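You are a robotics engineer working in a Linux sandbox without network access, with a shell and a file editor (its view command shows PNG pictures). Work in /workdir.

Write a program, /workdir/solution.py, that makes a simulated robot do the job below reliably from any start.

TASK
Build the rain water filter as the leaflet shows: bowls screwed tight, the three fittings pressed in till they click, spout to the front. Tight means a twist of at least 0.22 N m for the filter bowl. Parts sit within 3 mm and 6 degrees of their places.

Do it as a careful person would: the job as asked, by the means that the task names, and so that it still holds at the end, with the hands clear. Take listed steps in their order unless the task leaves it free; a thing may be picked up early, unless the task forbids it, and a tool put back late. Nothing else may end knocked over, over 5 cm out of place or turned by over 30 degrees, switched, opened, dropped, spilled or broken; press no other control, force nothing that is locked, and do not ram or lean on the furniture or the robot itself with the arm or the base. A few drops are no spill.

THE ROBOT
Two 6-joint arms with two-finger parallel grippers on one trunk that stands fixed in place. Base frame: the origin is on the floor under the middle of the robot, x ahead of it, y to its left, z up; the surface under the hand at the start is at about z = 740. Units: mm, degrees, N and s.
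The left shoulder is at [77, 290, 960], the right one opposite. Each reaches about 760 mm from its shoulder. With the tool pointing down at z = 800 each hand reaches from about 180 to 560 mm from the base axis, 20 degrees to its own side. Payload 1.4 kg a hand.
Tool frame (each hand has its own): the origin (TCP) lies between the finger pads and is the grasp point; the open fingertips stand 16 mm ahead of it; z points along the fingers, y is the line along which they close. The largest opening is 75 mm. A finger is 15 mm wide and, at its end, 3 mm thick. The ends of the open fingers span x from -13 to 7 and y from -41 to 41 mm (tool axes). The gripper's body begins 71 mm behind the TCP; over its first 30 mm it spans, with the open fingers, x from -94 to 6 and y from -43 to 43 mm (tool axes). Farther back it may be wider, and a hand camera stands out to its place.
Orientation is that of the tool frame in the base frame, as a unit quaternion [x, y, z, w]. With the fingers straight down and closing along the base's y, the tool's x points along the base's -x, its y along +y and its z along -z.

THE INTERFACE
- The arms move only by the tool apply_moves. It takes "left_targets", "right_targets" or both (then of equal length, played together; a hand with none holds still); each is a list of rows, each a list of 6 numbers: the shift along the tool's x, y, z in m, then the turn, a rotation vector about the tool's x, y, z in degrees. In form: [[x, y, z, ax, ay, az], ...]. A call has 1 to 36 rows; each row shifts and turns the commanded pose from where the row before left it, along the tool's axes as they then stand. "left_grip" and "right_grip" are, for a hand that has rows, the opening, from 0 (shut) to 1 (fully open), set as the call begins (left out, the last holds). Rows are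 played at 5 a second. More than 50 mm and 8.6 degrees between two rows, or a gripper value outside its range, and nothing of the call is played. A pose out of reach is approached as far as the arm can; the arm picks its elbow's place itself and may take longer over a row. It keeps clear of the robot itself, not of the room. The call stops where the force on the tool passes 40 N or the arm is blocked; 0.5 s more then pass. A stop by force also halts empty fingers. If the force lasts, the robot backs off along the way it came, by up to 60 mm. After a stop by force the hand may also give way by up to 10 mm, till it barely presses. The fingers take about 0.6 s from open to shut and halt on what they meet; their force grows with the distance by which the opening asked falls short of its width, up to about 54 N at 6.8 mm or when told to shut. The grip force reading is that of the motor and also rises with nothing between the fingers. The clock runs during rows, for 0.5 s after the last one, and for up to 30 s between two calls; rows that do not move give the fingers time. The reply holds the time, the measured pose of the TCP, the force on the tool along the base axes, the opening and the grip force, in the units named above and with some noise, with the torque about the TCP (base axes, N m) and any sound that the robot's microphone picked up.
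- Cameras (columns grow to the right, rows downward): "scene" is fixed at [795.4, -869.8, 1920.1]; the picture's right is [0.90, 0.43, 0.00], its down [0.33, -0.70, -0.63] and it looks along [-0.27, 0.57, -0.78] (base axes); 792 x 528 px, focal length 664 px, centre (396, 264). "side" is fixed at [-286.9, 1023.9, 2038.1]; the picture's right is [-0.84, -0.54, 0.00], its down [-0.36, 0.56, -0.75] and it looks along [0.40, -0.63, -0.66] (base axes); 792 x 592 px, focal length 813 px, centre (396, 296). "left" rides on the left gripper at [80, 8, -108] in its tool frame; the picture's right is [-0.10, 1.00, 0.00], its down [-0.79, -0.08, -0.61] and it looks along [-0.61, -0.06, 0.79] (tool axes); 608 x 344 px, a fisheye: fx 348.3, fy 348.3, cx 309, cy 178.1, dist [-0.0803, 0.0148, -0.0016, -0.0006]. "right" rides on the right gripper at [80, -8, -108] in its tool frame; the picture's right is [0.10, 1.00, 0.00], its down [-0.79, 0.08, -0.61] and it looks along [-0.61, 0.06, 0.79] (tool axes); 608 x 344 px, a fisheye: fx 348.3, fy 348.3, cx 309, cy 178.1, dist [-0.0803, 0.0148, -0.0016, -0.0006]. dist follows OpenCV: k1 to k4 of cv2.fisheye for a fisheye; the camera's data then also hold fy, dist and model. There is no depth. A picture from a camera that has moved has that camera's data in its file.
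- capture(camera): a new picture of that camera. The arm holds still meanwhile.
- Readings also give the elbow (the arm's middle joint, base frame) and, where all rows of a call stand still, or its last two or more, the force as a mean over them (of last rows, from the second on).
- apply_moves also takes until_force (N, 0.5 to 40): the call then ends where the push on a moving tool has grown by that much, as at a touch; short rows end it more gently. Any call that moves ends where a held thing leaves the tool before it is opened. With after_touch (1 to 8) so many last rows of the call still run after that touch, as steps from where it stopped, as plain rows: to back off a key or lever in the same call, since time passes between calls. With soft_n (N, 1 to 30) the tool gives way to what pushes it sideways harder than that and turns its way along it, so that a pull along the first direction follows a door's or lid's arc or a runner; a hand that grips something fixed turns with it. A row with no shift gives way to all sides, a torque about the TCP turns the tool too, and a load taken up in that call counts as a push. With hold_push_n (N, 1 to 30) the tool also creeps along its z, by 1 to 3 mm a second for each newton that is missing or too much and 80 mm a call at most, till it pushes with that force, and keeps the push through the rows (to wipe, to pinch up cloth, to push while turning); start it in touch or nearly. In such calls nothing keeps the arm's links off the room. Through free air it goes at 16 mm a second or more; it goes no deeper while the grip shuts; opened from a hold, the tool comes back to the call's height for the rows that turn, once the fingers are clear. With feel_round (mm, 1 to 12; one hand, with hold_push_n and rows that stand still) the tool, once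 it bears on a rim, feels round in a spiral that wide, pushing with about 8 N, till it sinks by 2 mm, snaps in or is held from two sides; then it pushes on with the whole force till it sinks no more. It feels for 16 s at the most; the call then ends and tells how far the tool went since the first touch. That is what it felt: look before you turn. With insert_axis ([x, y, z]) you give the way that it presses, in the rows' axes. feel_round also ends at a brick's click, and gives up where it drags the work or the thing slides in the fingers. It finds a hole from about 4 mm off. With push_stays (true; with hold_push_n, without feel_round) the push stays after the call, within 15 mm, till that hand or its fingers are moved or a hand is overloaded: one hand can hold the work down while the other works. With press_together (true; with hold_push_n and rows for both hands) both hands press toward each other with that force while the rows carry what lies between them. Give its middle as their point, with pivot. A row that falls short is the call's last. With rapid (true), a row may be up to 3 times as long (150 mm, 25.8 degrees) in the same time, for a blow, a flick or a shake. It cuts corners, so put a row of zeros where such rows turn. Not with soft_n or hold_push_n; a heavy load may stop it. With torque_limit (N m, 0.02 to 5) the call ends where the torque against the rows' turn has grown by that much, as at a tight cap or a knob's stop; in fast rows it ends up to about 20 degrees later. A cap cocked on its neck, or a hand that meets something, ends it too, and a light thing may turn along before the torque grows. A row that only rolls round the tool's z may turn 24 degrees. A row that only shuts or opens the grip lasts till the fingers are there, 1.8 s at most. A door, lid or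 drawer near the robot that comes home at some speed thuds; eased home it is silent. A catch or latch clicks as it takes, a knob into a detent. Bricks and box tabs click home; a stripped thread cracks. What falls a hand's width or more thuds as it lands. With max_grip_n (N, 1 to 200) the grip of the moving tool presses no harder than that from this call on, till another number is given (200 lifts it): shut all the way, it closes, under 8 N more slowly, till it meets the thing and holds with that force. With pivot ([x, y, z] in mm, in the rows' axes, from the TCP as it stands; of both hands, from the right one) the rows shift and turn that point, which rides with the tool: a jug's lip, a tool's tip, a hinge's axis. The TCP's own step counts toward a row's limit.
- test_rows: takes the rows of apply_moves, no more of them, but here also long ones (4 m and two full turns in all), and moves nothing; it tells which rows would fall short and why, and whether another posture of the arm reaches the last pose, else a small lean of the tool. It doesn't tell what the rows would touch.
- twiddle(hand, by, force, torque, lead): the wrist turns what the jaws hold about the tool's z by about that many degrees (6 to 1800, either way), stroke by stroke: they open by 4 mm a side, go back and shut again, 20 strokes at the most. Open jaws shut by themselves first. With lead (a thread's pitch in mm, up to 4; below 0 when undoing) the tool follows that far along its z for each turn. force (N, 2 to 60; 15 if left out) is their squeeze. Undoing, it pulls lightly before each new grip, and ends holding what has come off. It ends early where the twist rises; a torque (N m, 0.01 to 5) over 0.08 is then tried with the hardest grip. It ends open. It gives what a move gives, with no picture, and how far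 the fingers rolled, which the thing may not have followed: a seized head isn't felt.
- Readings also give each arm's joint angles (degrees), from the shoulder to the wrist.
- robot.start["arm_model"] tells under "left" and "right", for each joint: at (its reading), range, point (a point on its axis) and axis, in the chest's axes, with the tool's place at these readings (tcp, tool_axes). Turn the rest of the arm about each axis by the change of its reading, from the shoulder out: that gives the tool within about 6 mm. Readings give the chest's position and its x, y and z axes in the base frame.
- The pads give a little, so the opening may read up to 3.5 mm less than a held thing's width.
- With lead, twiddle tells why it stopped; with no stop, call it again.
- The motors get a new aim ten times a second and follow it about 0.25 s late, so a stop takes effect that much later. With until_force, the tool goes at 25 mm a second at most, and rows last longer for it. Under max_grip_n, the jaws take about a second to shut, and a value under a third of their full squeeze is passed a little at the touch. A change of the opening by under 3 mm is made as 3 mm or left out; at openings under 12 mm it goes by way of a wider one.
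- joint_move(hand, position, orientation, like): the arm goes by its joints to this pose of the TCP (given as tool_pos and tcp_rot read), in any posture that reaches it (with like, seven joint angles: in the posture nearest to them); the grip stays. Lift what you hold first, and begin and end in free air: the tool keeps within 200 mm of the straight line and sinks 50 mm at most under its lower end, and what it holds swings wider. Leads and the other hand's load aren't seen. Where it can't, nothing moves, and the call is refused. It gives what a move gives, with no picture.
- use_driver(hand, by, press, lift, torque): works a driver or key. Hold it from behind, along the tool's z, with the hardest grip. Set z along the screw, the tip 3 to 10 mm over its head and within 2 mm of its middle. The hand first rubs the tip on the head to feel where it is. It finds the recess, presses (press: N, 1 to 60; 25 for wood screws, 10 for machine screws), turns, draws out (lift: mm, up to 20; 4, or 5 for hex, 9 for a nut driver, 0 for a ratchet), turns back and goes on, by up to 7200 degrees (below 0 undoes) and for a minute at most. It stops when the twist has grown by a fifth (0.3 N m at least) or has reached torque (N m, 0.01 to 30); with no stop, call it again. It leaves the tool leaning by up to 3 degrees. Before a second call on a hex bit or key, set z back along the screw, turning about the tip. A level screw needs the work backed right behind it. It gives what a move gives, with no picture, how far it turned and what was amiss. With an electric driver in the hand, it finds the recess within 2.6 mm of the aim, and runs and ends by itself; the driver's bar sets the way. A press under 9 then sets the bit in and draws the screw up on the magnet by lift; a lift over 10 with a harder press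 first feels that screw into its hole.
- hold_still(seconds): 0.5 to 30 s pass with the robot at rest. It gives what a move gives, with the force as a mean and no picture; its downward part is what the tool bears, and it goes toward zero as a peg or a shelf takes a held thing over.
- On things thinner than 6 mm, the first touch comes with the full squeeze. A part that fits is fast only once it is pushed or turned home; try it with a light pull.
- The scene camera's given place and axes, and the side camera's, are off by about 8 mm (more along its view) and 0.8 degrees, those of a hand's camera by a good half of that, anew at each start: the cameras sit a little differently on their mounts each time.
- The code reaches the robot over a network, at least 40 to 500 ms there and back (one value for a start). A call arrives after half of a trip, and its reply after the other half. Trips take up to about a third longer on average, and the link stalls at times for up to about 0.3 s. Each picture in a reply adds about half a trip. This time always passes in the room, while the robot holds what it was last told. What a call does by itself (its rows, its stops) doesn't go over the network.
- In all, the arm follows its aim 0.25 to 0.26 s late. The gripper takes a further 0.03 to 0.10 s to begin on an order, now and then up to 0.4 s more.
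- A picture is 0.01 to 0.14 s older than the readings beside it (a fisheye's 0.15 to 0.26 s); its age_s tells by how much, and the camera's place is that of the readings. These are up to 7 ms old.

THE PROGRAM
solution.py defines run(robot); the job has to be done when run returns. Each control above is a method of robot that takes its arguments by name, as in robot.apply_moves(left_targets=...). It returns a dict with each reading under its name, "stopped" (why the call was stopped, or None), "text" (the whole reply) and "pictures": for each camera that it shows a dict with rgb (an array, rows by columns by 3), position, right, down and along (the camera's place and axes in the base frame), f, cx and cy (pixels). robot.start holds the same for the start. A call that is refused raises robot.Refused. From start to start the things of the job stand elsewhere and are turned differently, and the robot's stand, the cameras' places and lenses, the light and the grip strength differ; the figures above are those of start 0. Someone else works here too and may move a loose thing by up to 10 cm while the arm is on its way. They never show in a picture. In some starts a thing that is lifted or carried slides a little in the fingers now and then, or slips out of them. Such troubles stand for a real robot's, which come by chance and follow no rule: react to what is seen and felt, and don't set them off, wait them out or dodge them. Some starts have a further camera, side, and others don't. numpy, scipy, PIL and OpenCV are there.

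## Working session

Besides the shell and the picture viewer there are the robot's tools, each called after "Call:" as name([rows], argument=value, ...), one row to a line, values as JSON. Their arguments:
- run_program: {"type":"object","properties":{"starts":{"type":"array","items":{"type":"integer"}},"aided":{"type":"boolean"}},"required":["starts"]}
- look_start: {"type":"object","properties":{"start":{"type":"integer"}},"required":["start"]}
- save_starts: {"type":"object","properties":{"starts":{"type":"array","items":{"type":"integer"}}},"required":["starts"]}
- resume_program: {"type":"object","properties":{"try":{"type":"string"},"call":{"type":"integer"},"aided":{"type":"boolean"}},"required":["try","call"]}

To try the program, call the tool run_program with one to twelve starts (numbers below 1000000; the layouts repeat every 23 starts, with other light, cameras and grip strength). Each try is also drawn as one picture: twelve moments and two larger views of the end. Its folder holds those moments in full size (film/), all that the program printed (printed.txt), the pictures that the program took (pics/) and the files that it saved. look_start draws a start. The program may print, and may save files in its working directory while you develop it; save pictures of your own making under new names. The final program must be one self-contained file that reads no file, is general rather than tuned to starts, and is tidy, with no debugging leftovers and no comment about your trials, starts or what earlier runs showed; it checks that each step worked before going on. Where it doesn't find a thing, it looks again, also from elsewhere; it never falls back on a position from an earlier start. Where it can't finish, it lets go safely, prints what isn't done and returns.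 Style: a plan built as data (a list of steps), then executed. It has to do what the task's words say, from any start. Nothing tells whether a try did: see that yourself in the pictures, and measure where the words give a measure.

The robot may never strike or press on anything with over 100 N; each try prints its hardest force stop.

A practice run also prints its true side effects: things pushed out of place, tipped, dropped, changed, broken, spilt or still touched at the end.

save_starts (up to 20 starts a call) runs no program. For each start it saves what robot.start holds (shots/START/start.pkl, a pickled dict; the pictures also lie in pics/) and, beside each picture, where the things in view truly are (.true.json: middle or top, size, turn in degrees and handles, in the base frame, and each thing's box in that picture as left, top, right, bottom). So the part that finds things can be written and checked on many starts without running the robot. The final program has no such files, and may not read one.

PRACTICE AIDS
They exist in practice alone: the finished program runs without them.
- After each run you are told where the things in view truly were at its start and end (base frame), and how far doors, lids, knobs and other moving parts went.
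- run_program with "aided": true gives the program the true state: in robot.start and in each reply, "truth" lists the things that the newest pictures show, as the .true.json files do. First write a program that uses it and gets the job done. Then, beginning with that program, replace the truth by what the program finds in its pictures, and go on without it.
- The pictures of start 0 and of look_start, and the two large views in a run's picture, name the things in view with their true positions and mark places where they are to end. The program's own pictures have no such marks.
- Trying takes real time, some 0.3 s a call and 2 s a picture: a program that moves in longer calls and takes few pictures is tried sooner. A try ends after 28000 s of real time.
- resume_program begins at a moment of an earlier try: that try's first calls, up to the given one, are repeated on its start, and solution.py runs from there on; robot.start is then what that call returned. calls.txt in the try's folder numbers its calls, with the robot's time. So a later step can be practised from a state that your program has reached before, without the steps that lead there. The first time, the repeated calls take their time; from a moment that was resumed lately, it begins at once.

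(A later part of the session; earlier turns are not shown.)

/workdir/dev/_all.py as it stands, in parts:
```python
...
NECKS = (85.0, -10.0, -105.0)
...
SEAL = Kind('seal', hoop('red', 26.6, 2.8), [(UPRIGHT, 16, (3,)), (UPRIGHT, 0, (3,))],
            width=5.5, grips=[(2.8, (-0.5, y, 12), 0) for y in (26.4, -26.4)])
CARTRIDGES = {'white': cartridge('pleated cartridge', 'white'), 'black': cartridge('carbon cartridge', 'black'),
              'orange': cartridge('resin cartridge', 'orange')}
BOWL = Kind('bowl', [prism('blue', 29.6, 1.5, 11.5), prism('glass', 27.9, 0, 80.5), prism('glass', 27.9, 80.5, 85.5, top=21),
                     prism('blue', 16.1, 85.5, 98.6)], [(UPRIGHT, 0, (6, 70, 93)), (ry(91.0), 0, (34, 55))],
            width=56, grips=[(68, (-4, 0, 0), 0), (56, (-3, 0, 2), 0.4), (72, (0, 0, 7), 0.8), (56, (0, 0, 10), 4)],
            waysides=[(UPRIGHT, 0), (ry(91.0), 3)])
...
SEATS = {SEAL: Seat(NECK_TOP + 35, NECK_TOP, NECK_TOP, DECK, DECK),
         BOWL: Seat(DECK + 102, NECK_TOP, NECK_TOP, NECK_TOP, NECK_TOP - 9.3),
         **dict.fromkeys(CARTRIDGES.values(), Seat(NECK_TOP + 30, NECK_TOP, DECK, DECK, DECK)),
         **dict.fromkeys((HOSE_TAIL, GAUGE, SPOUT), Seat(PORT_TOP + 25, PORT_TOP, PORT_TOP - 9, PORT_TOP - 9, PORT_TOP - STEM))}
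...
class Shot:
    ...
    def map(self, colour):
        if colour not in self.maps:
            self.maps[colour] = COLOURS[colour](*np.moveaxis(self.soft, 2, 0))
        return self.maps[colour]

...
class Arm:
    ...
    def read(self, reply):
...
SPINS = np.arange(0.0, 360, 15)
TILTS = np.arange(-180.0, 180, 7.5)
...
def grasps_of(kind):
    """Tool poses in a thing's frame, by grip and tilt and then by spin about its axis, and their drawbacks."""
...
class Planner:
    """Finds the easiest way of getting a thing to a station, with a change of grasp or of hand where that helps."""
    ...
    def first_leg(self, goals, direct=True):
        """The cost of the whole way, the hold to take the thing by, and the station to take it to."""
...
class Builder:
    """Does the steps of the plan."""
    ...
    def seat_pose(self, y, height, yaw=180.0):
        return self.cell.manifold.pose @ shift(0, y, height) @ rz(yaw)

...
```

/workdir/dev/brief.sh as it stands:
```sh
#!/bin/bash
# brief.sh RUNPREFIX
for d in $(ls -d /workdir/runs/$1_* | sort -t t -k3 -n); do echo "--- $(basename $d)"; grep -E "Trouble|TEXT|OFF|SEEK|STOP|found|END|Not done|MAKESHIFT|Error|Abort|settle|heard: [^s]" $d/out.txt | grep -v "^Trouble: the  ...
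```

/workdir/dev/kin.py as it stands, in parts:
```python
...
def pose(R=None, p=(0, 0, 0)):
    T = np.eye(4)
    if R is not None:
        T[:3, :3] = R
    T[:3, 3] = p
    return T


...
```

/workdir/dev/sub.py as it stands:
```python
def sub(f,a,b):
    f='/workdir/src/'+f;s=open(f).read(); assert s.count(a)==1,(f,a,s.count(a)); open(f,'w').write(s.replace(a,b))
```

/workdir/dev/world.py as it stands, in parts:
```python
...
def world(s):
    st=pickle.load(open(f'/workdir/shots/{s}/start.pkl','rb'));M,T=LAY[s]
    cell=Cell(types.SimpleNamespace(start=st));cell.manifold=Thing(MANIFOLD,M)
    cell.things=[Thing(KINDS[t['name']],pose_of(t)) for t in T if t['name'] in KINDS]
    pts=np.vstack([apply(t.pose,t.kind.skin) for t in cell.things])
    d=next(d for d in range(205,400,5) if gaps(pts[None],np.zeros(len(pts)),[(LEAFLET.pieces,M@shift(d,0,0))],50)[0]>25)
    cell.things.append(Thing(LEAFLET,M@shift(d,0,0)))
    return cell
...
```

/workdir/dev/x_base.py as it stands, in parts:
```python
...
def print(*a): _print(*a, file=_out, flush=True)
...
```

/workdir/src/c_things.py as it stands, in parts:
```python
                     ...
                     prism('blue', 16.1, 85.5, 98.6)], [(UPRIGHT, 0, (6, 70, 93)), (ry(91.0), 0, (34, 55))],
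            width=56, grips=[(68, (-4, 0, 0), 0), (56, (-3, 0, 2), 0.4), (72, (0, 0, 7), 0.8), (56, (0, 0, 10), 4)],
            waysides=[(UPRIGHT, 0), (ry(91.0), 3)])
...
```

```bash
cd /workdir; export OMP_NUM_THREADS=1 OPENBLAS_NUM_THREADS=1; cat > dev/t41.py <<'EOF'
exec(open('/workdir/dev/world.py').read())
for s in map(int,sys.argv[1:]):
    cell=world(s);b=Builder.__new__(Builder);b.cell=cell;out=[]
    steps=[(SEAL,y) for y in NECKS]+list(zip(CARTRIDGES.values(),NECKS))[::-1]+[(BOWL,y) for y in NECKS]
    for kind,y in steps:
        goals=b.goals(kind,y);T=[t for t in cell.things if t.kind is kind and t.seat is None];t=T[0]
        if kind is BOWL:
            c,h,to,t=min([(*Planner(cell,t).first_leg(goals),t) for t in T],key=lambda l:l[0])
            tools,_=grasps_of(BOWL);k=np.abs(tools-h.tool).max((2,3)).argmin()//len(SPINS)
            out.append('%.1f g%d rel%d %s%s'%(c,k//len(TILTS),TILTS[k%len(TILTS)],'L' if t.pose[2,2]<.5 else 'U','' if to in goals else ' way'))
        t.pose=b.seat_pose(y,SEATS[kind].home);t.seat=y
    print(s,'; '.join(out),flush=True)
EOF
python3 dev/t41.py 3 5 7 9 10 18 20 22; grep -h -A4 "take bowl" runs/035_*/out.txt runs/029_*/out.txt | grep -E "gripped|inhand" | awk '/gripped/{g=$4} /inhand/{print g,$4,$5,$6,$7,$8}' | sort -n | head -50
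```

```text
3 6.2 g0 rel30 U; 9.0 g0 rel82 L; 7.5 g0 rel-37 L
5 6.9 g0 rel45 U; 8.2 g0 rel75 L; 11.2 g0 rel82 L
7 6.1 g0 rel30 U; 8.2 g0 rel75 L; 6.6 g0 rel-37 L
9 6.9 g0 rel45 U; 8.6 g0 rel75 L; 10.0 g2 rel82 L
10 6.5 g0 rel37 U; 9.2 g0 rel82 L; 15.5 g0 rel105 L way
18 7.5 g0 rel52 U; 6.4 g0 rel37 U; 8.7 g0 rel-37 L
20 6.9 g0 rel45 U; 6.3 g0 rel30 U; 9.0 g1 rel-52 L
22 8.4 g0 rel67 U; 7.0 g0 rel45 U; 8.2 g0 rel-67 L
54.4 [-0.4] [-0.4,-0.0,1.0] 92/195 90/195 o54.4
54.4 [-2.0] [-0.4,-0.0,-0.6] 65/167 66/168 o54.4
54.4 [-3.1] [0.5,0.4,-1.4] 85/201 85/200 o54.4
54.4 [-3.6] [1.7,0.3,-1.9] 124/205 125/207 o54.4
54.5 [-0.3] [-1.6,-0.3,0.6] 80/153 84/153 o54.5
54.5 [-1.1] [-0.2,-0.3,-0.1] 80/200 78/197 o54.5
54.5 [0.3] [-0.6,0.3,-0.6] 47/240 34/234 o54.5
54.6 [-1.1] [-0.4,-0.1,0.2] 89/194 89/195 o54.6
54.6 [-1.9] [0.9,-0.0,-1.3] 93/215 98/216 o54.6
54.6 [0.5] [-1.1,0.2,-4.3] 59/263 86/256 o53.9
54.6 [1.2] [1.1,0.0,-0.9] 93/262 99/262 o53.9
54.7 [-0.0] [0.1,-0.2,-0.1] 68/179 69/178 o54.1
54.7 [-0.8] [0.2,0.0,-0.5] 98/207 96/204 o54.7
54.7 [-1.6] [0.8,0.1,-1.1] 98/222 76/199 o54.4
54.7 [-2.3] [-0.4,0.2,-1.4] 55/169 24/254 o54.7
54.7 [-2.6] [-0.1,0.1,-2.2] 100/197 109/204 o54.7
54.7 [-2.6] [3.4,0.2,0.0] 60/178 97/206 o54.7
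54.7 [-2.9] [0.0,0.3,0.1] 87/194 86/194 o54.7
54.7 [-3.5] [0.9,0.3,-1.8] 99/210 99/209 o54.7
54.7 [0.0] [4.8,-0.5,0.4] 49/207 71/181 o54.1
54.7 [2.9] [0.5,-0.3,-2.5] 43/173 76/223 o54.7
54.8 [-0.1] [-0.3,-0.2,-0.1] 80/147 79/147 o54.8
54.8 [0.0] [-0.0,-0.2,0.2] 61/159 59/155 o55.1
54.8 [0.9] [-0.9,-0.3,3.6] 34/158 59/157 o55.1
54.9 [-0.8] [-1.8,-0.3,0.0] 128/208 129/205 o54.9
54.9 [-2.3] [-0.3,-0.4,1.1] 79/191 76/186 o54.9
55.0 [-0.8] [0.2,0.1,0.9] 64/188 61/189 o55.0
55.0 [-1.9] [-0.1,0.1,-0.1] 67/187 73/191 o55.0
55.0 [-1.9] [0.1,-0.1,0.4] 76/208 81/207 o55.0
55.0 [-3.0] [1.0,0.4,-1.6] 87/206 88/207 o55.0
55.0 [0.2] [-0.1,0.3,0.8] 95/205 95/206 o55.0
55.0 [0.6] [-0.9,-0.3,-1.8] 72/145 76/147 o55.0
55.0 [3.0] [0.5,-0.2,-2.0] 41/172 81/218 o55.0
55.1 [-0.4] [0.9,0.1,-1.1] 138/230 140/230 o55.1
55.1 [-0.8] [-1.4,-0.1,-0.0] 104/176 93/173 o55.1
55.1 [-2.7] [1.4,0.1,-1.0] 108/195 107/197 o55.1
55.1 [-3.0] [1.7,-0.4,-1.7] 111/213 111/213 o54.7
55.1 [-3.3] [0.9,0.2,1.3] 84/165 83/170 o55.1
55.1 [0.0] [0.1,-0.4,-1.4] 90/144 88/145 o55.1
55.2 [-0.3] [0.1,-0.3,-0.5] 85/144 84/143 o55.2
55.2 [-1.2] [-1.3,0.5,-1.3] 145/222 107/193 o55.2
55.3 [0.0] [0.0,0.0,0.0] 11/157 21/144 o51.8
```

```bash
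cd /workdir; export OMP_NUM_THREADS=1 OPENBLAS_NUM_THREADS=1; cat > /tmp/ed.py <<'EOF'
exec(open('/workdir/dev/sub.py').read())
sub('c_things.py', "grips=[(68, (-4, 0, 0), 0), (56, (-3, 0, 2), 0.4), (72, (0, 0, 7), 0.8), (56, (0, 0, 10), 4)]", "grips=[(56, (-3, 0, 2), 0), (68, (-4, 0, 0), 0.5), (72, (0, 0, 7), 1.5), (56, (0, 0, 10), 3)]")
EOF
python3 /tmp/ed.py; python3 dev/t41.py 3 5 7 9 10 18 20 22; ./mk.sh dev/x_log.py
```

```text
3 6.3 g0 rel30 U; 8.6 g0 rel75 L; 7.3 g0 rel-37 L
5 6.9 g0 rel45 U; 8.2 g0 rel75 L; 11.7 g1 rel82 L
7 6.0 g0 rel30 U; 8.2 g0 rel75 L; 6.5 g0 rel-37 L
9 6.9 g0 rel45 U; 8.3 g0 rel75 L; 9.8 g0 rel75 L
10 6.4 g0 rel37 U; 9.3 g0 rel75 L; 15.4 g0 rel97 L way
18 7.4 g0 rel52 U; 6.4 g0 rel37 U; 9.2 g1 rel-37 L
20 6.9 g0 rel45 U; 6.2 g0 rel30 U; 8.6 g0 rel-52 L
22 8.3 g0 rel60 U; 7.0 g0 rel45 U; 8.5 g0 rel-60 L
```

Call:
run_program(starts=[26,46,47,48,50,51,52,53], aided=true)

```text
start 26: the program ran to its end; ended at 1700 s after 746 calls; force stops 0; side effects: none; picture: runs/036_start26/film.png
truly, at the start (base frame, mm): rubber seal middle [307.0, 69.0, 759.0], turned -91.0 degrees; pleated cartridge middle [343.0, 227.0, 781.0], turned 33.0 degrees; rubber seal middle [306.0, -21.0, 759.0], turned -91.0 degrees; carbon cartridge middle [512.0, 236.0, 781.0], turned -149.0 degrees; rubber seal middle [304.0, -111.0, 759.0], turned -91.0 degrees; resin cartridge middle [615.0, 51.0, 781.0], turned -35.0 degrees; filter bowl middle [597.0, -422.0, 789.0], turned -84.0 degrees; filter bowl middle [567.0, -514.0, 768.0], turned -160.0 degrees; filter bowl middle [463.0, -410.0, 768.0], turned -70.0 degrees; hose tail middle [447.0, -43.0, 750.0], turned -55.0 degrees; pressure gauge middle [473.0, -201.0, 760.0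], turned 135.0 degrees; outlet spout middle [330.0, -402.0, 748.0], turned -58.0 degrees; seal rest middle [306.0, -21.0, 748.0], turned -91.0 degrees; fittings holder middle [370.0, -310.0, 751.0], turned -90.0 degrees
truly, at the end (base frame, mm): rubber seal middle [540.0, -149.0, 775.0], turned -177.0 degrees; pleated cartridge middle [540.0, -55.0, 813.0], turned -7.0 degrees; rubber seal middle [540.0, -56.0, 775.0], turned 42.0 degrees; carbon cartridge middle [540.0, -150.0, 813.0], turned -158.0 degrees; rubber seal middle [540.0, -245.0, 775.0], turned 15.0 degrees; resin cartridge middle [540.0, -244.0, 813.0], turned -49.0 degrees; filter bowl middle [540.0, -55.0, 827.0], turned -95.0 degrees; filter bowl middle [540.0, -245.0, 827.0], turned -108.0 degrees; filter bowl middle [540.0, -150.0, 827.0], turned 168.0 degrees; hose tail middle [540.0, 57.0, 798.0], turned -148.0 degrees; pressure gauge middle [540.0, 10.0, 794.0], turned 67.0 degrees; outlet spout middle [519.0, -318.0, 800.0], turned -91.0 degrees; fittings holder middle [370.0, -310.0, 751.0], turned -90.0 degrees

start 46: the program ran to its end; ended at 1670 s after 751 calls; force stops 0; side effects: none; picture: runs/036_start46/film.png
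truly, at the start (base frame, mm): rubber seal middle [299.0, 64.0, 759.0], turned -92.0 degrees; pleated cartridge middle [530.0, 156.0, 781.0], turned 78.0 degrees; rubber seal middle [296.0, -26.0, 759.0], turned -92.0 degrees; carbon cartridge middle [361.0, 315.0, 781.0], turned 136.0 degrees; rubber seal middle [294.0, -116.0, 759.0], turned -92.0 degrees; resin cartridge middle [436.0, 246.0, 781.0], turned 62.0 degrees; filter bowl middle [601.0, -443.0, 789.0], turned -98.0 degrees; filter bowl middle [482.0, -536.0, 789.0], turned -75.0 degrees; filter bowl middle [404.0, -423.0, 768.0], turned 73.0 degrees; hose tail middle [416.0, -16.0, 750.0], turned -96.0 degrees; pressure gauge middle [592.0, -252.0, 760.0], turned 150.0 degrees; outlet spout middle [302.0, -389.0, 775.0], turned -9.0 degrees; fittings holder middle [282.0, -307.0, 751.0], turned -69.0 degrees; seal rest middle [296.0, -26.0, 748.0], turned -92.0 degrees
truly, at the end (base frame, mm): rubber seal middle [490.0, -56.0, 775.0], turned 48.0 degrees; pleated cartridge middle [490.0, -56.0, 813.0], turned 53.0 degrees; rubber seal middle [490.0, -150.0, 775.0], turned 30.0 degrees; carbon cartridge middle [489.0, -150.0, 813.0], turned 15.0 degrees; rubber seal middle [490.0, -245.0, 775.0], turned -176.0 degrees; resin cartridge middle [490.0, -245.0, 813.0], turned -21.0 degrees; filter bowl middle [490.0, -150.0, 827.0], turned -107.0 degrees; filter bowl middle [490.0, -55.0, 827.0], turned -81.0 degrees; filter bowl middle [490.0, -245.0, 827.0], turned 172.0 degrees; hose tail middle [490.0, 57.0, 798.0], turned 147.0 degrees; pressure gauge middle [490.0, 10.0, 794.0], turned -156.0 degrees; outlet spout middle [469.0, -318.0, 800.0], turned -90.0 degrees; fittings holder middle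 [283.0, -306.0, 751.0], turned -68.0 degrees

start 47: the program ran to its end; ended at 1807 s after 798 calls; force stops 1, the hardest at 40 N; side effects: none; picture: runs/036_start47/film.png
truly, at the start (base frame, mm): rubber seal middle [332.0, 123.0, 759.0], turned -80.0 degrees; pleated cartridge middle [598.0, 166.0, 781.0], turned -166.0 degrees; rubber seal middle [348.0, 35.0, 759.0], turned -80.0 degrees; carbon cartridge middle [502.0, 228.0, 781.0], turned 58.0 degrees; rubber seal middle [364.0, -54.0, 759.0], turned -80.0 degrees; resin cartridge middle [365.0, 237.0, 781.0], turned 167.0 degrees; filter bowl middle [677.0, -335.0, 768.0], turned -106.0 degrees; filter bowl middle [484.0, -554.0, 768.0], turned -132.0 degrees; filter bowl middle [569.0, -439.0, 768.0], turned 176.0 degrees; hose tail middle [305.0, -297.0, 750.0], turned -23.0 degrees; pressure gauge middle [465.0, -49.0, 760.0], turned 119.0 degrees; outlet spout middle [387.0, -412.0, 775.0], turned -25.0 degrees; seal rest middle [348.0, 35.0, 748.0], turned -80.0 degrees; fittings holder middle [390.0, -327.0, 751.0], turned -85.0 degrees
truly, at the end (base frame, mm): rubber seal middle [540.0, -150.0, 775.0], turned -113.0 degrees; pleated cartridge middle [539.0, -55.0, 813.0], turned 174.0 degrees; rubber seal middle [540.0, -55.0, 775.0], turned -89.0 degrees; carbon cartridge middle [541.0, -150.0, 813.0], turned 62.0 degrees; rubber seal middle [540.0, -245.0, 775.0], turned 173.0 degrees; resin cartridge middle [540.0, -245.0, 813.0], turned 123.0 degrees; filter bowl middle [540.0, -245.0, 827.0], turned -130.0 degrees; filter bowl middle [540.0, -55.0, 827.0], turned 170.0 degrees; filter bowl middle [540.0, -150.0, 827.0], turned -101.0 degrees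; hose tail middle [540.0, 57.0, 798.0], turned 75.0 degrees; pressure gauge middle [540.0, 10.0, 794.0], turned 69.0 degrees; outlet spout middle [519.0, -319.0, 800.0], turned -88.0 degrees; fittings holder middle [390.0, -327.0, 751.0], turned -85.0 degrees

start 48: the program ran to its end; ended at 1740 s after 761 calls; force stops 0; side effects: none; picture: runs/036_start48/film.png
truly, at the start (base frame, mm): rubber seal middle [288.0, 83.0, 759.0], turned -69.0 degrees; pleated cartridge middle [257.0, 271.0, 781.0], turned -137.0 degrees; rubber seal middle [320.0, -1.0, 759.0], turned -69.0 degrees; carbon cartridge middle [362.0, 410.0, 781.0], turned 48.0 degrees; rubber seal middle [353.0, -85.0, 759.0], turned -69.0 degrees; resin cartridge middle [554.0, 236.0, 781.0], turned 150.0 degrees; filter bowl middle [527.0, -386.0, 789.0], turned -117.0 degrees; filter bowl middle [481.0, -516.0, 789.0], turned -51.0 degrees; filter bowl middle [365.0, -418.0, 789.0], turned -78.0 degrees; hose tail middle [567.0, -117.0, 750.0], turned -56.0 degrees; pressure gauge middle [605.0, -211.0, 760.0], turned 176.0 degrees; outlet spout middle [262.0, -349.0, 748.0], turned 57.0 degrees; fittings holder middle [320.0, -260.0, 751.0], turned -90.0 degrees; seal rest middle [320.0, -1.0, 748.0], turned -69.0 degrees
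truly, at the end (base frame, mm): rubber seal middle [490.0, -5.0, 775.0], turned -116.0 degrees; pleated cartridge middle [490.0, -5.0, 813.0], turned -86.0 degrees; rubber seal middle [490.0, -100.0, 775.0], turned -170.0 degrees; carbon cartridge middle [490.0, -100.0, 813.0], turned 53.0 degrees; rubber seal middle [490.0, -194.0, 775.0], turned -110.0 degrees; resin cartridge middle [490.0, -195.0, 813.0], turned 101.0 degrees; filter bowl middle [490.0, -100.0, 827.0], turned 49.0 degrees; filter bowl middle [490.0, -195.0, 827.0], turned -62.0 degrees; filter bowl middle [490.0, -5.0, 827.0], turned 1.0 degrees; hose tail middle [490.0, 107.0, 798.0], turned 169.0 degrees; pressure gauge middle [490.0, 60.0, 794.0], turned 92.0 degrees; outlet spout middle [469.0, -268.0, 800.0], turned -91.0 degrees; fittings holder middle [320.0, -260.0, 751.0], turned -90.0 degrees

start 50: the program ran to its end; ended at 2631 s after 1175 calls; force stops 1, the hardest at 40 N; side effects: none; picture: runs/036_start50/film.png
truly, at the start (base frame, mm): rubber seal middle [387.0, 92.0, 759.0], turned -97.0 degrees; pleated cartridge middle [673.0, 112.0, 781.0], turned -40.0 degrees; rubber seal middle [376.0, 2.0, 759.0], turned -97.0 degrees; carbon cartridge middle [607.0, 300.0, 781.0], turned 99.0 degrees; rubber seal middle [364.0, -87.0, 759.0], turned -97.0 degrees; resin cartridge middle [581.0, 203.0, 781.0], turned -2.0 degrees; filter bowl middle [605.0, -423.0, 789.0], turned -76.0 degrees; filter bowl middle [422.0, -547.0, 789.0], turned -91.0 degrees; filter bowl middle [487.0, -449.0, 768.0], turned -4.0 degrees; hose tail middle [312.0, -261.0, 750.0], turned -76.0 degrees; pressure gauge middle [293.0, -218.0, 760.0], turned -70.0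 degrees; outlet spout middle [368.0, -398.0, 775.0], turned -28.0 degrees; fittings holder middle [376.0, -314.0, 751.0], turned -88.0 degrees; seal rest middle [376.0, 2.0, 748.0], turned -97.0 degrees
truly, at the end (base frame, mm): rubber seal middle [540.0, -55.0, 775.0], turned -120.0 degrees; pleated cartridge middle [539.0, -55.0, 813.0], turned -68.0 degrees; rubber seal middle [540.0, -150.0, 775.0], turned -94.0 degrees; carbon cartridge middle [540.0, -151.0, 813.0], turned 64.0 degrees; rubber seal middle [540.0, -245.0, 775.0], turned 171.0 degrees; resin cartridge middle [539.0, -245.0, 813.0], turned -68.0 degrees; filter bowl middle [540.0, -150.0, 827.0], turned -87.0 degrees; filter bowl middle [540.0, -55.0, 827.0], turned -87.0 degrees; filter bowl middle [540.0, -245.0, 827.0], turned 161.0 degrees; hose tail middle [540.0, 57.0, 798.0], turned 180.0 degrees; pressure gauge middle [540.0, 10.0, 794.0], turned 55.0 degrees; outlet spout middle [519.0, -318.0, 800.0], turned -90.0 degrees; fittings holder middle [378.0, -315.0, 751.0], turned -87.0 degrees

start 51: the program ran to its end; ended at 1792 s after 789 calls; force stops 0; side effects: none; picture: runs/036_start51/film.png
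truly, at the start (base frame, mm): rubber seal middle [307.0, 184.0, 759.0], turned -103.0 degrees; pleated cartridge middle [616.0, 183.0, 781.0], turned -6.0 degrees; rubber seal middle [288.0, 96.0, 759.0], turned -103.0 degrees; carbon cartridge middle [494.0, 346.0, 781.0], turned 59.0 degrees; rubber seal middle [268.0, 8.0, 759.0], turned -103.0 degrees; resin cartridge middle [393.0, 334.0, 781.0], turned 2.0 degrees; filter bowl middle [518.0, -267.0, 789.0], turned -96.0 degrees; filter bowl middle [473.0, -389.0, 768.0], turned -21.0 degrees; filter bowl middle [427.0, -270.0, 768.0], turned 76.0 degrees; hose tail middle [404.0, 148.0, 750.0], turned 154.0 degrees; pressure gauge middle [346.0, -380.0, 760.0], turned 142.0 degrees; outlet spout middle [245.0, -225.0, 748.0], turned 51.0 degrees; seal rest middle [288.0, 96.0, 748.0], turned -103.0 degrees; fittings holder middle [320.0, -160.0, 751.0], turned -90.0 degrees
truly, at the end (base frame, mm): rubber seal middle [491.0, 0.0, 775.0], turned -20.0 degrees; pleated cartridge middle [489.0, 95.0, 813.0], turned -17.0 degrees; rubber seal middle [490.0, 95.0, 775.0], turned -18.0 degrees; carbon cartridge middle [491.0, 0.0, 813.0], turned 5.0 degrees; rubber seal middle [491.0, -95.0, 775.0], turned 38.0 degrees; resin cartridge middle [489.0, -95.0, 813.0], turned -114.0 degrees; filter bowl middle [490.0, 95.0, 827.0], turned -109.0 degrees; filter bowl middle [490.0, -95.0, 827.0], turned 152.0 degrees; filter bowl middle [490.0, 0.0, 827.0], turned 170.0 degrees; hose tail middle [490.0, 207.0, 798.0], turned 89.0 degrees; pressure gauge middle [490.0, 160.0, 794.0], turned 16.0 degrees; outlet spout middle [469.0, -168.0, 800.0], turned -90.0 degrees; fittings holder middle [320.0, -160.0,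 751.0], turned -90.0 degrees; seal rest middle [288.0, 96.0, 748.0], turned -103.0 degrees

start 52: the program ran to its end; ended at 1868 s after 744 calls; force stops 0; side effects: none; picture: runs/036_start52/film.png
truly, at the start (base frame, mm): rubber seal middle [354.0, 119.0, 759.0], turned -96.0 degrees; pleated cartridge middle [436.0, 133.0, 781.0], turned -56.0 degrees; rubber seal middle [346.0, 29.0, 759.0], turned -96.0 degrees; carbon cartridge middle [638.0, 327.0, 781.0], turned 20.0 degrees; rubber seal middle [337.0, -60.0, 759.0], turned -96.0 degrees; resin cartridge middle [519.0, 297.0, 781.0], turned 95.0 degrees; filter bowl middle [589.0, -384.0, 789.0], turned -106.0 degrees; filter bowl middle [539.0, -529.0, 789.0], turned -85.0 degrees; filter bowl middle [469.0, -364.0, 768.0], turned 158.0 degrees; hose tail middle [441.0, -10.0, 750.0], turned 83.0 degrees; pressure gauge middle [654.0, -303.0, 760.0], turned 154.0 degrees; outlet spout middle [343.0, -327.0, 775.0], turned -31.0 degrees; seal rest middle [346.0, 29.0, 748.0], turned -96.0 degrees; fittings holder middle [355.0, -243.0, 751.0], turned -91.0 degrees
truly, at the end (base frame, mm): rubber seal middle [539.0, -5.0, 775.0], turned -125.0 degrees; pleated cartridge middle [540.0, -5.0, 813.0], turned -66.0 degrees; rubber seal middle [540.0, -100.0, 775.0], turned -176.0 degrees; carbon cartridge middle [540.0, -100.0, 813.0], turned -10.0 degrees; rubber seal middle [539.0, -195.0, 775.0], turned 179.0 degrees; resin cartridge middle [540.0, -194.0, 813.0], turned 11.0 degrees; filter bowl middle [540.0, -5.0, 827.0], turned -115.0 degrees; filter bowl middle [540.0, -100.0, 827.0], turned -97.0 degrees; filter bowl middle [540.0, -195.0, 827.0], turned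 -102.0 degrees; hose tail middle [540.0, 107.0, 798.0], turned 86.0 degrees; pressure gauge middle [540.0, 60.0, 794.0], turned 177.0 degrees; outlet spout middle [519.0, -268.0, 800.0], turned -90.0 degrees; fittings holder middle [356.0, -243.0, 751.0], turned -90.0 degrees

start 53: the program ran to its end; ended at 1904 s after 774 calls; force stops 0; side effects: none; picture: runs/036_start53/film.png
truly, at the start (base frame, mm): rubber seal middle [268.0, 176.0, 759.0], turned -83.0 degrees; pleated cartridge middle [455.0, 228.0, 781.0], turned -114.0 degrees; rubber seal middle [280.0, 87.0, 759.0], turned -83.0 degrees; carbon cartridge middle [585.0, 170.0, 781.0], turned 162.0 degrees; rubber seal middle [291.0, -2.0, 759.0], turned -83.0 degrees; resin cartridge middle [564.0, 9.0, 781.0], turned 42.0 degrees; filter bowl middle [530.0, -380.0, 789.0], turned -90.0 degrees; filter bowl middle [493.0, -494.0, 768.0], turned 143.0 degrees; filter bowl middle [446.0, -376.0, 768.0], turned 72.0 degrees; hose tail middle [588.0, -404.0, 750.0], turned -126.0 degrees; pressure gauge middle [371.0, -507.0, 760.0], turned -54.0 degrees; outlet spout middle [377.0, -307.0, 748.0], turned 82.0 degrees; fittings holder middle [320.0, -260.0, 751.0], turned -90.0 degrees; seal rest middle [280.0, 87.0, 748.0], turned -83.0 degrees
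truly, at the end (base frame, mm): rubber seal middle [490.0, -5.0, 775.0], turned -5.0 degrees; pleated cartridge middle [490.0, -5.0, 813.0], turned -152.0 degrees; rubber seal middle [490.0, -195.0, 775.0], turned -133.0 degrees; carbon cartridge middle [490.0, -100.0, 813.0], turned 127.0 degrees; rubber seal middle [490.0, -99.0, 775.0], turned -178.0 degrees; resin cartridge middle [490.0, -196.0, 813.0], turned 20.0 degrees; filter bowl middle [490.0, -5.0, 827.0], turned -94.0 degrees; filter bowl middle [490.0, -195.0, 827.0], turned -100.0 degrees; filter bowl middle [490.0, -100.0, 827.0], turned 170.0 degrees; hose tail middle [490.0, 107.0, 798.0], turned -159.0 degrees; pressure gauge middle [490.0, 60.0, 794.0], turned -93.0 degrees; outlet spout middle [469.0, -268.0, 800.0], turned -89.0 degrees; fittings holder middle [320.0, -260.0, 751.0], turned -90.0 degrees
```

```bash
cd /workdir; dev/brief.sh 036 30; grep -h turned runs/036_*/out.txt | awk '{printf "%s ",$4}'
```

```text
--- 036_start26
 198  458    settle [[-1.4,-0.2,-2.2]] F [10.6,5.5,2.0]
 340  773  SEEK bowl at[540,-150,836] tilt0 | true-est[0.0,0.0,-0.1] tilt0 25/140
 346  788   found at[540,-150,835] tilt0 | true-est[-0.2,-0.2,0.9] tilt0 237/424
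 746 1699 END pics 82 cpu103
--- 036_start46
 464 1030    settle [[-4.8,-0.7,-7.2],[-1.4,-1.0,-2.6]] F [1.0,-1.4,3.5]
 479 1054  SEEK bowl at[490,-245,836] tilt0 | true-est[0.0,1.0,-9.1] tilt0 7/156
 485 1068   found at[490,-244,827] tilt0 | true-est[-0.4,0.2,-0.2] tilt0 261/446
 518 1139    settle [[2.3,-0.3,1.9],[-0.4,-0.3,-2.4],[1.9,0.7,2.1]] F [0.7,-0.6,2.8]
 687 1518  SEEK gauge at[490,10,797] tilt0 | true-est[0.0,0.0,-2.1] tilt0 0/6
 694 1540   found at[492,10,794] tilt0 | true-est[-1.8,0.1,1.0] tilt0 79/133
 751 1670 END pics 87 cpu108
--- 036_start47
 138  323    settle [[-1.7,-0.6,-2.3],[-2.3,0.6,-1.8],[-1.5,-1.2,-0.6],[-0.9,-0.6,-2.3]] F [0.2,-1.4,2.9]
 220  495    settle [[-2.1,0.1,-2.0],[-0.9,-0.1,-2.5]] F [0.2,-1.1,2.2]
 488 1107 STOP stopped in row 4 (right hand): the force on the tool passed its limit at 40 N (the readings are from after the stop)
 489 1108 TEXT stops so far: 1, the hardest at 40 N
 494 1116  SEEK bowl at[679,-335,771] tilt91 | true-est[-1.7,-0.2,-3.1] tilt91 212/406
 501 1136   found at[674,-332,769] tilt91 | true-est[-2.4,0.4,-0.5] tilt91 262/422
 636 1445    OFF r aim [7.9,54.5,58.2,63.0,83.0,-70.1] d [-0.7,1.1,-1.1,-1.3,1.1,5.1] F [-6.8,-0.6,0.4] 3
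 798 1807 END pics 90 cpu122
--- 036_start48
  63  168    settle [[1.5,-0.1,4.1],[0.2,0.3,2.7],[0.2,-0.6,2.6],[-0.2,0.2,2.7],[-0.3,-0.9,2.5]] F [-15.6,-4.4,4.4]
 171  383  SEEK bowl at[527,-387,789] tilt0 | true-est[6.8,-78.0,-0.2] tilt0 65/91
 182  417   found at[536,-467,789] tilt0 | true-est[-1.6,2.0,0.3] tilt0 177/265
 254  568    settle [[-2.4,-1.2,-4.6],[-0.5,-0.3,-2.9]] F [11.6,8.8,1.6]
 737 1687  SEEK spout at[470,-273,801] tilt1 yaw-69 | true-est[-0.0,-0.7,-0.3] tilt2 yaw-71 47/104
 743 1705   found at[470,-274,801] tilt2 yaw-74 | true-est[0.1,0.1,-0.2] tilt2 yaw-74 106/134
 761 1740 END pics 91 cpu111
--- 036_start50
  53  146    settle [[1.3,-0.1,-0.7],[-0.7,2.6,1.5],[-1.9,-2.2,0.0],[2.4,-0.6,1.3]] F [1.3,-0.8,4.0]
 107  249    settle [[-0.6,1.2,3.1],[-1.6,1.4,3.0],[-0.8,-0.1,2.7],[-2.0,-2.5,2.5],[1.3,-1.0,2.8]] F [-0.3,-0.0,7.2]
 243  520  SEEK bowl at[540,-55,836] tilt0 | true-est[0.0,-0.0,-9.1] tilt0 33/164
 249  530   found at[539,-55,828] tilt0 | true-est[0.6,0.2,-0.6] tilt0 231/433
 385  843    settle [[-2.2,-0.4,-3.0],[-1.0,-0.8,-2.8]] F [1.5,-0.8,2.4]
 717 1593 STOP stopped in row 8 (left hand): the held thing left the tool
 723 1603  SEEK gauge at[288,-213,760] tilt0 | true-est[5.0,-5.0,-0.2] tilt0 43/108
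Trouble: the gauge is nowhere to be seen.
 772 1752  SEEK gauge at[288,-213,760] tilt0 | true-est[-10.0,-11.0,-7.2] tilt61 7/67
 792 1822   found at[278,-223,754] tilt62 | true-est[0.5,-0.5,-1.0] tilt61 10/85
 811 1882    settle [[2.2,-1.4,-4.0],[-0.3,-1.5,-2.4]] F [-0.2,-4.2,2.3]
 817 1891  SEEK gauge at[325,200,754] tilt62 | true-est[2.0,1.0,-0.6] tilt62 10/44
 825 1919   found at[324,202,753] tilt62 | true-est[3.5,-1.1,-0.1] tilt62 50/132
 837 1947 STOP stopped in row 9 (left hand): the held thing left the tool
 843 1956  SEEK gauge at[336,202,760] tilt0 | true-est[-9.0,-0.7,-7.2] tilt62 59/117
 861 2013   found at[340,192,754] tilt62 | true-est[1.9,-1.1,-0.8] tilt61 11/84
 904 2102    settle [[2.7,-7.1,4.4],[0.1,-2.3,4.2],[1.6,-1.2,4.1],[1.7,0.3,4.0],[1.9,-2.0,4.0],[0.8,-1.9,4.0]] F [1.6,-1.1,8.0]
 925 2135    settle [[3.8,-4.9,4.3],[2.1,-1.4,4.2],[0.3,-1.4,4.1],[1.2,-2.5,4.0],[2.0,-2.4,4.0],[-1.8,-2.0,3.9]] F [-0.7,-1.4,8.0]
 945 2166    settle [[3.6,-4.9,3.8],[3.0,-3.6,4.1],[1.1,-1.8,3.7],[0.2,-1.7,3.8],[2.3,-1.1,3.9],[0.8,-1.8,3.7]] F [3.2,-1.2,8.6]
 966 2198    settle [[3.4,-3.4,3.9],[0.7,-4.0,3.8],[0.4,-1.6,3.8],[0.5,-2.6,3.6],[2.6,-2.6,3.8],[1.9,-1.6,3.4]] F [5.9,-1.8,10.0]
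 983 2224 STOP stopped in row 5 (right hand): the force on the tool passed its limit at 40 N (the readings are from after the stop)
 984 2226 TEXT stops so far: 1, the hardest at 40 N
 987 2230  MAKESHIFT
 997 2249    settle [[4.6,1.0,4.0],[2.8,-1.7,3.8],[-0.2,-0.2,3.8],[1.5,-1.6,3.7]] F [-6.0,3.6,6.6]
1003 2258  SEEK spout at[325,-600,774] tilt55 yaw-59 | true-est[21.0,1.0,-3.0] tilt90 yaw-14 12/120
1010 2279   found at[360,-604,749] tilt90 yaw76 | true-est[-13.8,5.5,22.0] tilt90 yaw-14 37/276
1022 2314    settle [[2.4,7.9,1.8],[0.2,3.6,1.8],[0.7,1.7,2.0]] F [0.9,2.1,7.3]
Trouble: something is in the way of the right arm.
1052 2374  SEEK spout at[559,-324,803] tilt1 yaw77 | true-est[-32.3,-11.0,-2.5] tilt2 yaw-40 49/108
1058 2390   found at[538,-339,800] tilt3 yaw-9 | true-est[-1.7,0.1,1.2] tilt3 yaw-11 123/250
--- 036_start51
 314  716    OFF l aim [26.3,49.8,61.1,54.7,92.0,20.2] d [0.4,-1.4,-1.6,-1.2,-1.5,-5.8] F [-1.9,-0.5,-3.1] 3
 350  795  SEEK bowl at[490,0,836] tilt0 | true-est[0.0,0.0,-0.1] tilt0 27/145
 356  809   found at[490,0,835] tilt0 | true-est[0.2,-0.4,1.0] tilt0 263/423
 473 1084  SEEK bowl at[490,-95,836] tilt0 | true-est[0.0,0.0,-0.1] tilt0 20/127
 480 1100   found at[490,-95,835] tilt0 | true-est[-0.2,-0.3,1.4] tilt0 241/426
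 789 1792 END pics 93 cpu139
--- 036_start52
 326  816    settle [[-2.3,-1.3,-3.8],[1.1,0.8,1.6],[-0.5,0.5,-3.0]] F [-0.7,-0.8,2.3]
 619 1548    settle [[1.0,-2.9,2.6],[2.5,0.2,4.2],[2.4,0.0,4.0],[-2.2,0.2,2.3]] F [-12.0,3.8,4.7]
Trouble: the gauge is not where it was.
 644 1613  SEEK gauge at[364,250,758] tilt90 | true-est[7.4,8.2,0.1] tilt90 19/94
 651 1635   found at[364,261,769] tilt62 | true-est[7.1,-2.9,-10.9] tilt90 15/97
Trouble: the gauge is not where it was.
 658 1654  SEEK gauge at[364,261,769] tilt62 | true-est[7.1,-2.9,-10.9] tilt90 28/97
 664 1675   found at[369,258,758] tilt90 | true-est[2.2,-0.3,0.2] tilt90 39/97
 744 1868 END pics 90 cpu109
--- 036_start53
 138  357    settle [[1.9,0.4,-0.1],[0.6,-0.5,2.4]] F [-0.3,1.4,2.6]
 240  587    settle [[-0.1,0.9,2.4]] F [9.1,5.7,2.2]
Trouble: something has moved near the bowl.
 355  867  SEEK hose tail at[588,-406,750] tilt90 | true-est[-0.2,1.5,0.2] tilt90 8/51
 362  888   found at[589,-407,750] tilt90 | true-est[-0.6,3.2,-0.5] tilt90 45/130
 605 1490    OFF r aim [15.0,51.7,65.8,61.7,85.4,-48.9] d [-0.9,1.7,-0.7,-0.8,0.9,5.1] F [-7.8,-1.8,1.3] 8
 613 1503    OFF r aim [15.5,47.4,66.9,63.9,84.0,-72.4] d [-0.6,-1.6,-1.2,-1.2,1.4,6.0] F [-6.3,-1.7,-4.4] 3
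 689 1681  SEEK gauge at[490,60,797] tilt0 | true-est[0.0,0.0,-2.1] tilt0 20/68
 696 1706   found at[490,60,795] tilt0 | true-est[-0.4,-0.2,0.4] tilt0 80/132
Trouble: something is in the way of the right arm.
 748 1842  SEEK spout at[479,-251,803] tilt1 yaw-156 | true-est[-8.3,-5.9,-1.5] tilt3 yaw-119 48/92
 754 1860   found at[470,-260,801] tilt2 yaw-115 | true-est[0.7,1.3,0.2] tilt3 yaw-115 187/265
 774 1904 END pics 101 cpu112
-1113.0 -1113.0 -1114.5 -1113.0 -1116.0 -1114.5 -1113.0 -1114.5 -1119.0 -1113.0 -1144.5 -1119.0 -1113.0 -1116.0 -1114.5 -1116.0 -1111.5 -1114.5 -1104.0 -1111.5 -1116.0 -1111.5 -1114.5 -1116.0 
```

```bash
cd /workdir; awk '$1>=478 && $1<=520' runs/036_start47/out.txt | cut -c1-190 | head -30; echo; awk '$1>=700 && $1<=1175' runs/036_start50/out.txt | grep -v "push\|swing" | cut -c1-200 | head -120
```

```text
 488 1107 STOP stopped in row 4 (right hand): the force on the tool passed its limit at 40 N (the readings are from after the stop); the commanded pose is now the measured one
 488 1107  recover
 489 1108 TEXT stops so far: 1, the hardest at 40 N
 494 1116 == place bowl -105.0 cpu86
 494 1116  SEEK bowl at[679,-335,771] tilt91 | true-est[-1.7,-0.2,-3.1] tilt91 212/406
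 501 1136   found at[674,-332,769] tilt91 | true-est[-2.4,0.4,-0.5] tilt91 262/422
 501 1136  take bowl r q[-5,60,70,16,72,-78] tilt37 roll-29 o75 back
 506 1154   aim at[674,-333,769] tilt91 | true-est[-2.1,0.7,-1.4] tilt91 185/386
 512 1164   gripped 54.8 miss [1.1,0.3,0.3] 
 516 1180   inhand [0.0] [-0.8,0.0,-0.6] 73/195 72/191 o54.8 at[536,-246,913] tilt2 | true-est[1.9,-1.0,-1.9] tilt3 bias None
 516 1180   lower r q[-16,59,81,40,22,90] tilt67 roll0 o75 back to [540.0,-245.0,786.8]

 702 1558 heard: snap
 706 1565 == place gauge 150.0 cpu101
 706 1565  take gauge l q[65,54,77,13,91,7] tilt37 roll0 o58
 711 1581   aim at[290,-216,758] tilt0 | true-est[3.0,-2.2,2.3] tilt0 43/108
 716 1590   gripped 34.5 miss [-0.0,-0.9,1.2] 
 717 1593 STOP stopped in row 8 (left hand): the held thing left the tool; the commanded pose is now the measured one
 717 1593  recover
 723 1603 == place gauge 150.0 cpu102
 723 1603  SEEK gauge at[288,-213,760] tilt0 | true-est[5.0,-5.0,-0.2] tilt0 43/108
 770 1741  recover
 772 1752 == place gauge 150.0 cpu122
 772 1752  SEEK gauge at[288,-213,760] tilt0 | true-est[-10.0,-11.0,-7.2] tilt61 7/67
 792 1822   found at[278,-223,754] tilt62 | true-est[0.5,-0.5,-1.0] tilt61 10/85
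 792 1822  take gauge r q[22,47,104,60,95,-2] tilt28 roll0 o58
 796 1851   aim at[276,-224,753] tilt62 | true-est[1.6,0.2,-0.1] tilt61 43/106
 803 1863   gripped 34.5 miss [-0.3,-0.3,-2.0] 
 807 1875   inhand [2.7] [0.9,0.1,1.4] 28/45 27/48 o34.5 at[324,208,792] tilt59 | true-est[-2.6,-0.0,-0.2] tilt61 bias None
 807 1875   lower r q[72,72,48,52,117,-106] tilt28 roll0 o58 to [307.2,200.0,744.0]
 811 1882    settle [[2.2,-1.4,-4.0],[-0.3,-1.5,-2.4]] F [-0.2,-4.2,2.3]
 812 1884    down [1.0,0.5,0.5] F [-3.8,-12.9,2.6]
 817 1891  SEEK gauge at[325,200,754] tilt62 | true-est[2.0,1.0,-0.6] tilt62 10/44
 825 1919   found at[324,202,753] tilt62 | true-est[3.5,-1.1,-0.1] tilt62 50/132
 825 1919   confirm at[324,202,753] tilt62 | true-est[3.5,-1.1,-0.1] tilt62 50/132
 825 1919  take gauge l q[15,48,94,57,85,14] tilt16 roll0 o58
 829 1933   aim at[323,203,754] tilt62 | true-est[4.1,-2.1,-0.6] tilt62 59/117
 836 1944   gripped 34.4 miss [-0.2,-0.0,-1.2] 
 837 1947 STOP stopped in row 9 (left hand): the held thing left the tool; the commanded pose is now the measured one
 837 1947  recover
 843 1956 == place spout -178.0 cpu146
 843 1956  SEEK gauge at[336,202,760] tilt0 | true-est[-9.0,-0.7,-7.2] tilt62 59/117
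 861 2013   found at[340,192,754] tilt62 | true-est[1.9,-1.1,-0.8] tilt61 11/84
 861 2013  take spout r q[-16,27,118,37,73,-91] tilt18 roll-2 o43
 868 2045   aim at[369,-400,774] tilt4 yaw-27 | true-est[-0.8,1.7,1.1] tilt4 yaw-28 138/226
 881 2065   gripped 19.7 miss [-0.1,-1.4,-0.4] 
 884 2073   inhand [3.0] [4.9,1.0,-10.0] 32/108 54/112 o19.6 at[517,-318,850] tilt2 yaw-92 | true-est[6.8,3.5,-8.1] tilt2 yaw-96 bias [0.6,-2.2,0.4]
 886 2075   inhand [-0.2] [0.1,0.1,-0.2] 67/116 61/114 o19.6 at[522,-321,835] tilt1 yaw-90 | true-est[6.9,3.7,-7.4] tilt0 yaw-94 bias [0.3,-2.9,0.0]
 886 2075   lower r q[-2,52,69,45,86,-15] tilt17 roll0 o33 to [540.0,-318.0,776.9]
 904 2102    settle [[2.7,-7.1,4.4],[0.1,-2.3,4.2],[1.6,-1.2,4.1],[1.7,0.3,4.0],[1.9,-2.0,4.0],[0.8,-1.9,4.0]] F [1.6,-1.1,8.0]
 925 2135    settle [[3.8,-4.9,4.3],[2.1,-1.4,4.2],[0.3,-1.4,4.1],[1.2,-2.5,4.0],[2.0,-2.4,4.0],[-1.8,-2.0,3.9]] F [-0.7,-1.4,8.0]
 945 2166    settle [[3.6,-4.9,3.8],[3.0,-3.6,4.1],[1.1,-1.8,3.7],[0.2,-1.7,3.8],[2.3,-1.1,3.9],[0.8,-1.8,3.7]] F [3.2,-1.2,8.6]
 966 2198    settle [[3.4,-3.4,3.9],[0.7,-4.0,3.8],[0.4,-1.6,3.8],[0.5,-2.6,3.6],[2.6,-2.6,3.8],[1.9,-1.6,3.4]] F [5.9,-1.8,10.0]
 983 2224 STOP stopped in row 5 (right hand): the force on the tool passed its limit at 40 N (the readings are from after the stop); the commanded pose is now the measured one
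 983 2224  recover
 984 2226 TEXT stops so far: 1, the hardest at 40 N
 987 2230  MAKESHIFT
 989 2236   inhand [-0.5] [-0.6,0.1,0.8] 45/123 46/120 o19.6 at[327,-592,806] tilt53 yaw-58 | true-est[0.0,2.1,-8.3] tilt53 yaw-43 bias None
 989 2236   lower r q[-25,53,98,35,130,-80] tilt37 roll0 o43 to [325.7,-611.2,743.9]
 997 2249    settle [[4.6,1.0,4.0],[2.8,-1.7,3.8],[-0.2,-0.2,3.8],[1.5,-1.6,3.7]] F [-6.0,3.6,6.6]
 998 2251    down [0.5,-4.9,8.1] F [1.1,1.6,7.3]
1003 2258  SEEK spout at[325,-600,774] tilt55 yaw-59 | true-est[21.0,1.0,-3.0] tilt90 yaw-14 12/120
1010 2279   found at[360,-604,749] tilt90 yaw76 | true-est[-13.8,5.5,22.0] tilt90 yaw-14 37/276
1010 2279   confirm at[360,-604,749] tilt90 yaw76 | true-est[-13.8,5.5,22.0] tilt90 yaw-14 37/276
1010 2279 == place spout -178.0 cpu166
1010 2279  take spout r q[-36,53,81,51,127,68] tilt34 roll-17 o33
1015 2302   aim at[359,-605,752] tilt90 yaw75 | true-est[-14.1,5.2,18.9] tilt90 yaw-16 111/267
1022 2314    settle [[2.4,7.9,1.8],[0.2,3.6,1.8],[0.7,1.7,2.0]] F [0.9,2.1,7.3]
1023 2316   gripped 19.4 miss [1.2,-1.1,0.6] 
1026 2326   inhand [-0.0] [-1.8,0.1,0.4] 28/100 18/132 o19.4 at[552,-327,826] tilt1 yaw44 | true-est[-26.9,-0.2,-3.0] tilt2 yaw-38 bias None
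1026 2326   lower r q[-23,59,90,23,33,108] tilt59 roll0 o43 back to [540.0,-318.0,776.9]
1034 2340    down [-0.5,-2.4,2.9] F [1.8,1.0,5.5]
1039 2348   confirm at[559,-324,803] tilt1 yaw77 | true-est[-32.3,-11.0,-2.5] tilt2 yaw-40 49/108
1039 2348 == press spout -178.0 cpu178
1039 2348   astray -167.8 at[559,-324,803] tilt1 yaw77 | true-est[-32.3,-11.0,-2.5] tilt2 yaw-40 49/108
1043 2360   aim at[560,-323,803] tilt0 yaw77 | true-est[-33.0,-11.6,-2.0] tilt2 yaw-40 49/108
1047 2366  recover
1052 2374 == place spout -178.0 cpu181
1052 2374  SEEK spout at[559,-324,803] tilt1 yaw77 | true-est[-32.3,-11.0,-2.5] tilt2 yaw-40 49/108
1058 2390   found at[538,-339,800] tilt3 yaw-9 | true-est[-1.7,0.1,1.2] tilt3 yaw-11 123/250
1058 2390 == press spout -178.0 cpu185
1058 2390   astray -80.8 at[538,-339,800] tilt3 yaw-9 | true-est[-1.7,0.1,1.2] tilt3 yaw-11 123/250
1061 2402   aim at[536,-338,801] tilt0 yaw-9 | true-est[0.1,-1.1,0.0] tilt3 yaw-11 123/250
1062 2404 heard: snap
1067 2411  recover
1072 2419 == place gauge 150.0 cpu186
1072 2419  SEEK spout at[538,-339,800] tilt3 yaw-9 | true-est[-1.7,0.1,1.2] tilt3 yaw-11 123/250
1079 2437   found at[536,-338,800] tilt1 yaw-9 | true-est[-0.3,-0.9,-0.4] tilt0 yaw-11 160/271
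1079 2437  take gauge l q[20,60,74,73,88,1] tilt24 roll0 o58
1086 2462   aim at[338,194,755] tilt62 | true-est[3.8,-3.3,-1.5] tilt61 44/108
1091 2470   gripped 34.6 miss [1.0,0.5,-0.3] 
1094 2481   inhand [-0.8] [2.6,0.7,1.6] 38/64 41/60 o34.5 at[538,14,822] tilt1 | true-est[1.0,-2.7,-2.2] tilt2 bias [-0.7,-0.1,-0.0]
1096 2483   inhand [-0.9] [0.2,0.0,0.0] 37/57 42/60 o34.5 at[538,12,826] tilt0 | true-est[0.5,-1.7,-2.3] tilt2 bias [-0.6,0.2,-0.2]
1096 2483   lower l q[25,58,59,37,63,-33] tilt36 roll-1 o58 to [540.0,10.0,776.9]
1114 2511    down [-0.9,2.6,1.5] F [-0.9,1.0,3.3]
1119 2518   confirm at[540,10,795] tilt0 | true-est[-0.1,-0.4,0.0] tilt0 34/77
1119 2518 == press gauge 150.0 cpu193
1121 2521   aim at[541,10,795] tilt0 | true-est[-1.2,-0.2,0.1] tilt0 34/77
1127 2531   gripped 34.5 miss [-1.7,-0.1,-1.2] l q[25,60,57,40,60,-41] tilt37 roll0 o58
1130 2537 heard: snap
1134 2544 == place spout -178.0 cpu194
1134 2544 == press spout -178.0 cpu194
1134 2544   astray -80.2 at[536,-338,800] tilt1 yaw-9 | true-est[-0.3,-0.9,-0.4] tilt0 yaw-11 34/77
1138 2558   aim at[537,-338,800] tilt0 yaw-9 | true-est[-0.6,-1.1,-0.2] tilt0 yaw-11 34/77
1143 2567   gripped 19.6 miss [-0.1,0.9,-0.8] r q[-12,60,58,68,47,-90] tilt45 roll0 o33
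1144 2571 heard: pop
1144 2571   astray -80.2 at[536,-338,800] tilt1 yaw-9 | true-est[-0.3,-0.9,-0.4] tilt0 yaw-11 34/77
1145 2571   astray -4.8 at[520,-318,802] tilt0 yaw-85 | true-est[-1.3,-1.7,0.8] tilt1 yaw-85 39/121
1146 2573   astray -4.8 at[520,-318,802] tilt0 yaw-85 | true-est[-1.3,-1.7,0.8] tilt1 yaw-85 39/121
1151 2580  SEEK spout at[520,-318,801] tilt0 yaw-90 | true-est[-0.8,0.0,3.1] tilt0 yaw-89 14/78
1157 2596   found at[519,-319,801] tilt3 yaw-88 | true-est[-0.3,-0.2,0.3] tilt2 yaw-88 181/262
1157 2596   astray -1.6 at[519,-319,801] tilt3 yaw-88 | true-est[-0.3,-0.2,0.3] tilt2 yaw-88 181/262
1159 2602   aim at[519,-319,802] tilt0 yaw-88 | true-est[-0.4,0.0,-0.7] tilt2 yaw-88 181/262
1164 2611   gripped 19.5 miss [-0.1,-0.1,-1.5] r q[-2,52,67,49,91,1] tilt15 roll0 o33
1165 2612   astray -1.6 at[519,-319,801] tilt3 yaw-88 | true-est[-0.3,-0.2,0.3] tilt2 yaw-88 181/262
1166 2612   astray 13.4 at[520,-313,801] tilt2 yaw-103 | true-est[-1.2,0.2,-0.0] tilt2 yaw-104 67/98
1167 2615   astray 13.4 at[520,-313,801] tilt2 yaw-103 | true-est[-1.2,0.2,-0.0] tilt2 yaw-104 67/98
1168 2615   astray 0.1 at[519,-318,801] tilt2 yaw-90 | true-est[-0.2,-0.2,-0.4] tilt2 yaw-91 63/98
1170 2619 heard: snap
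1175 2631 END pics 161 cpu202
```

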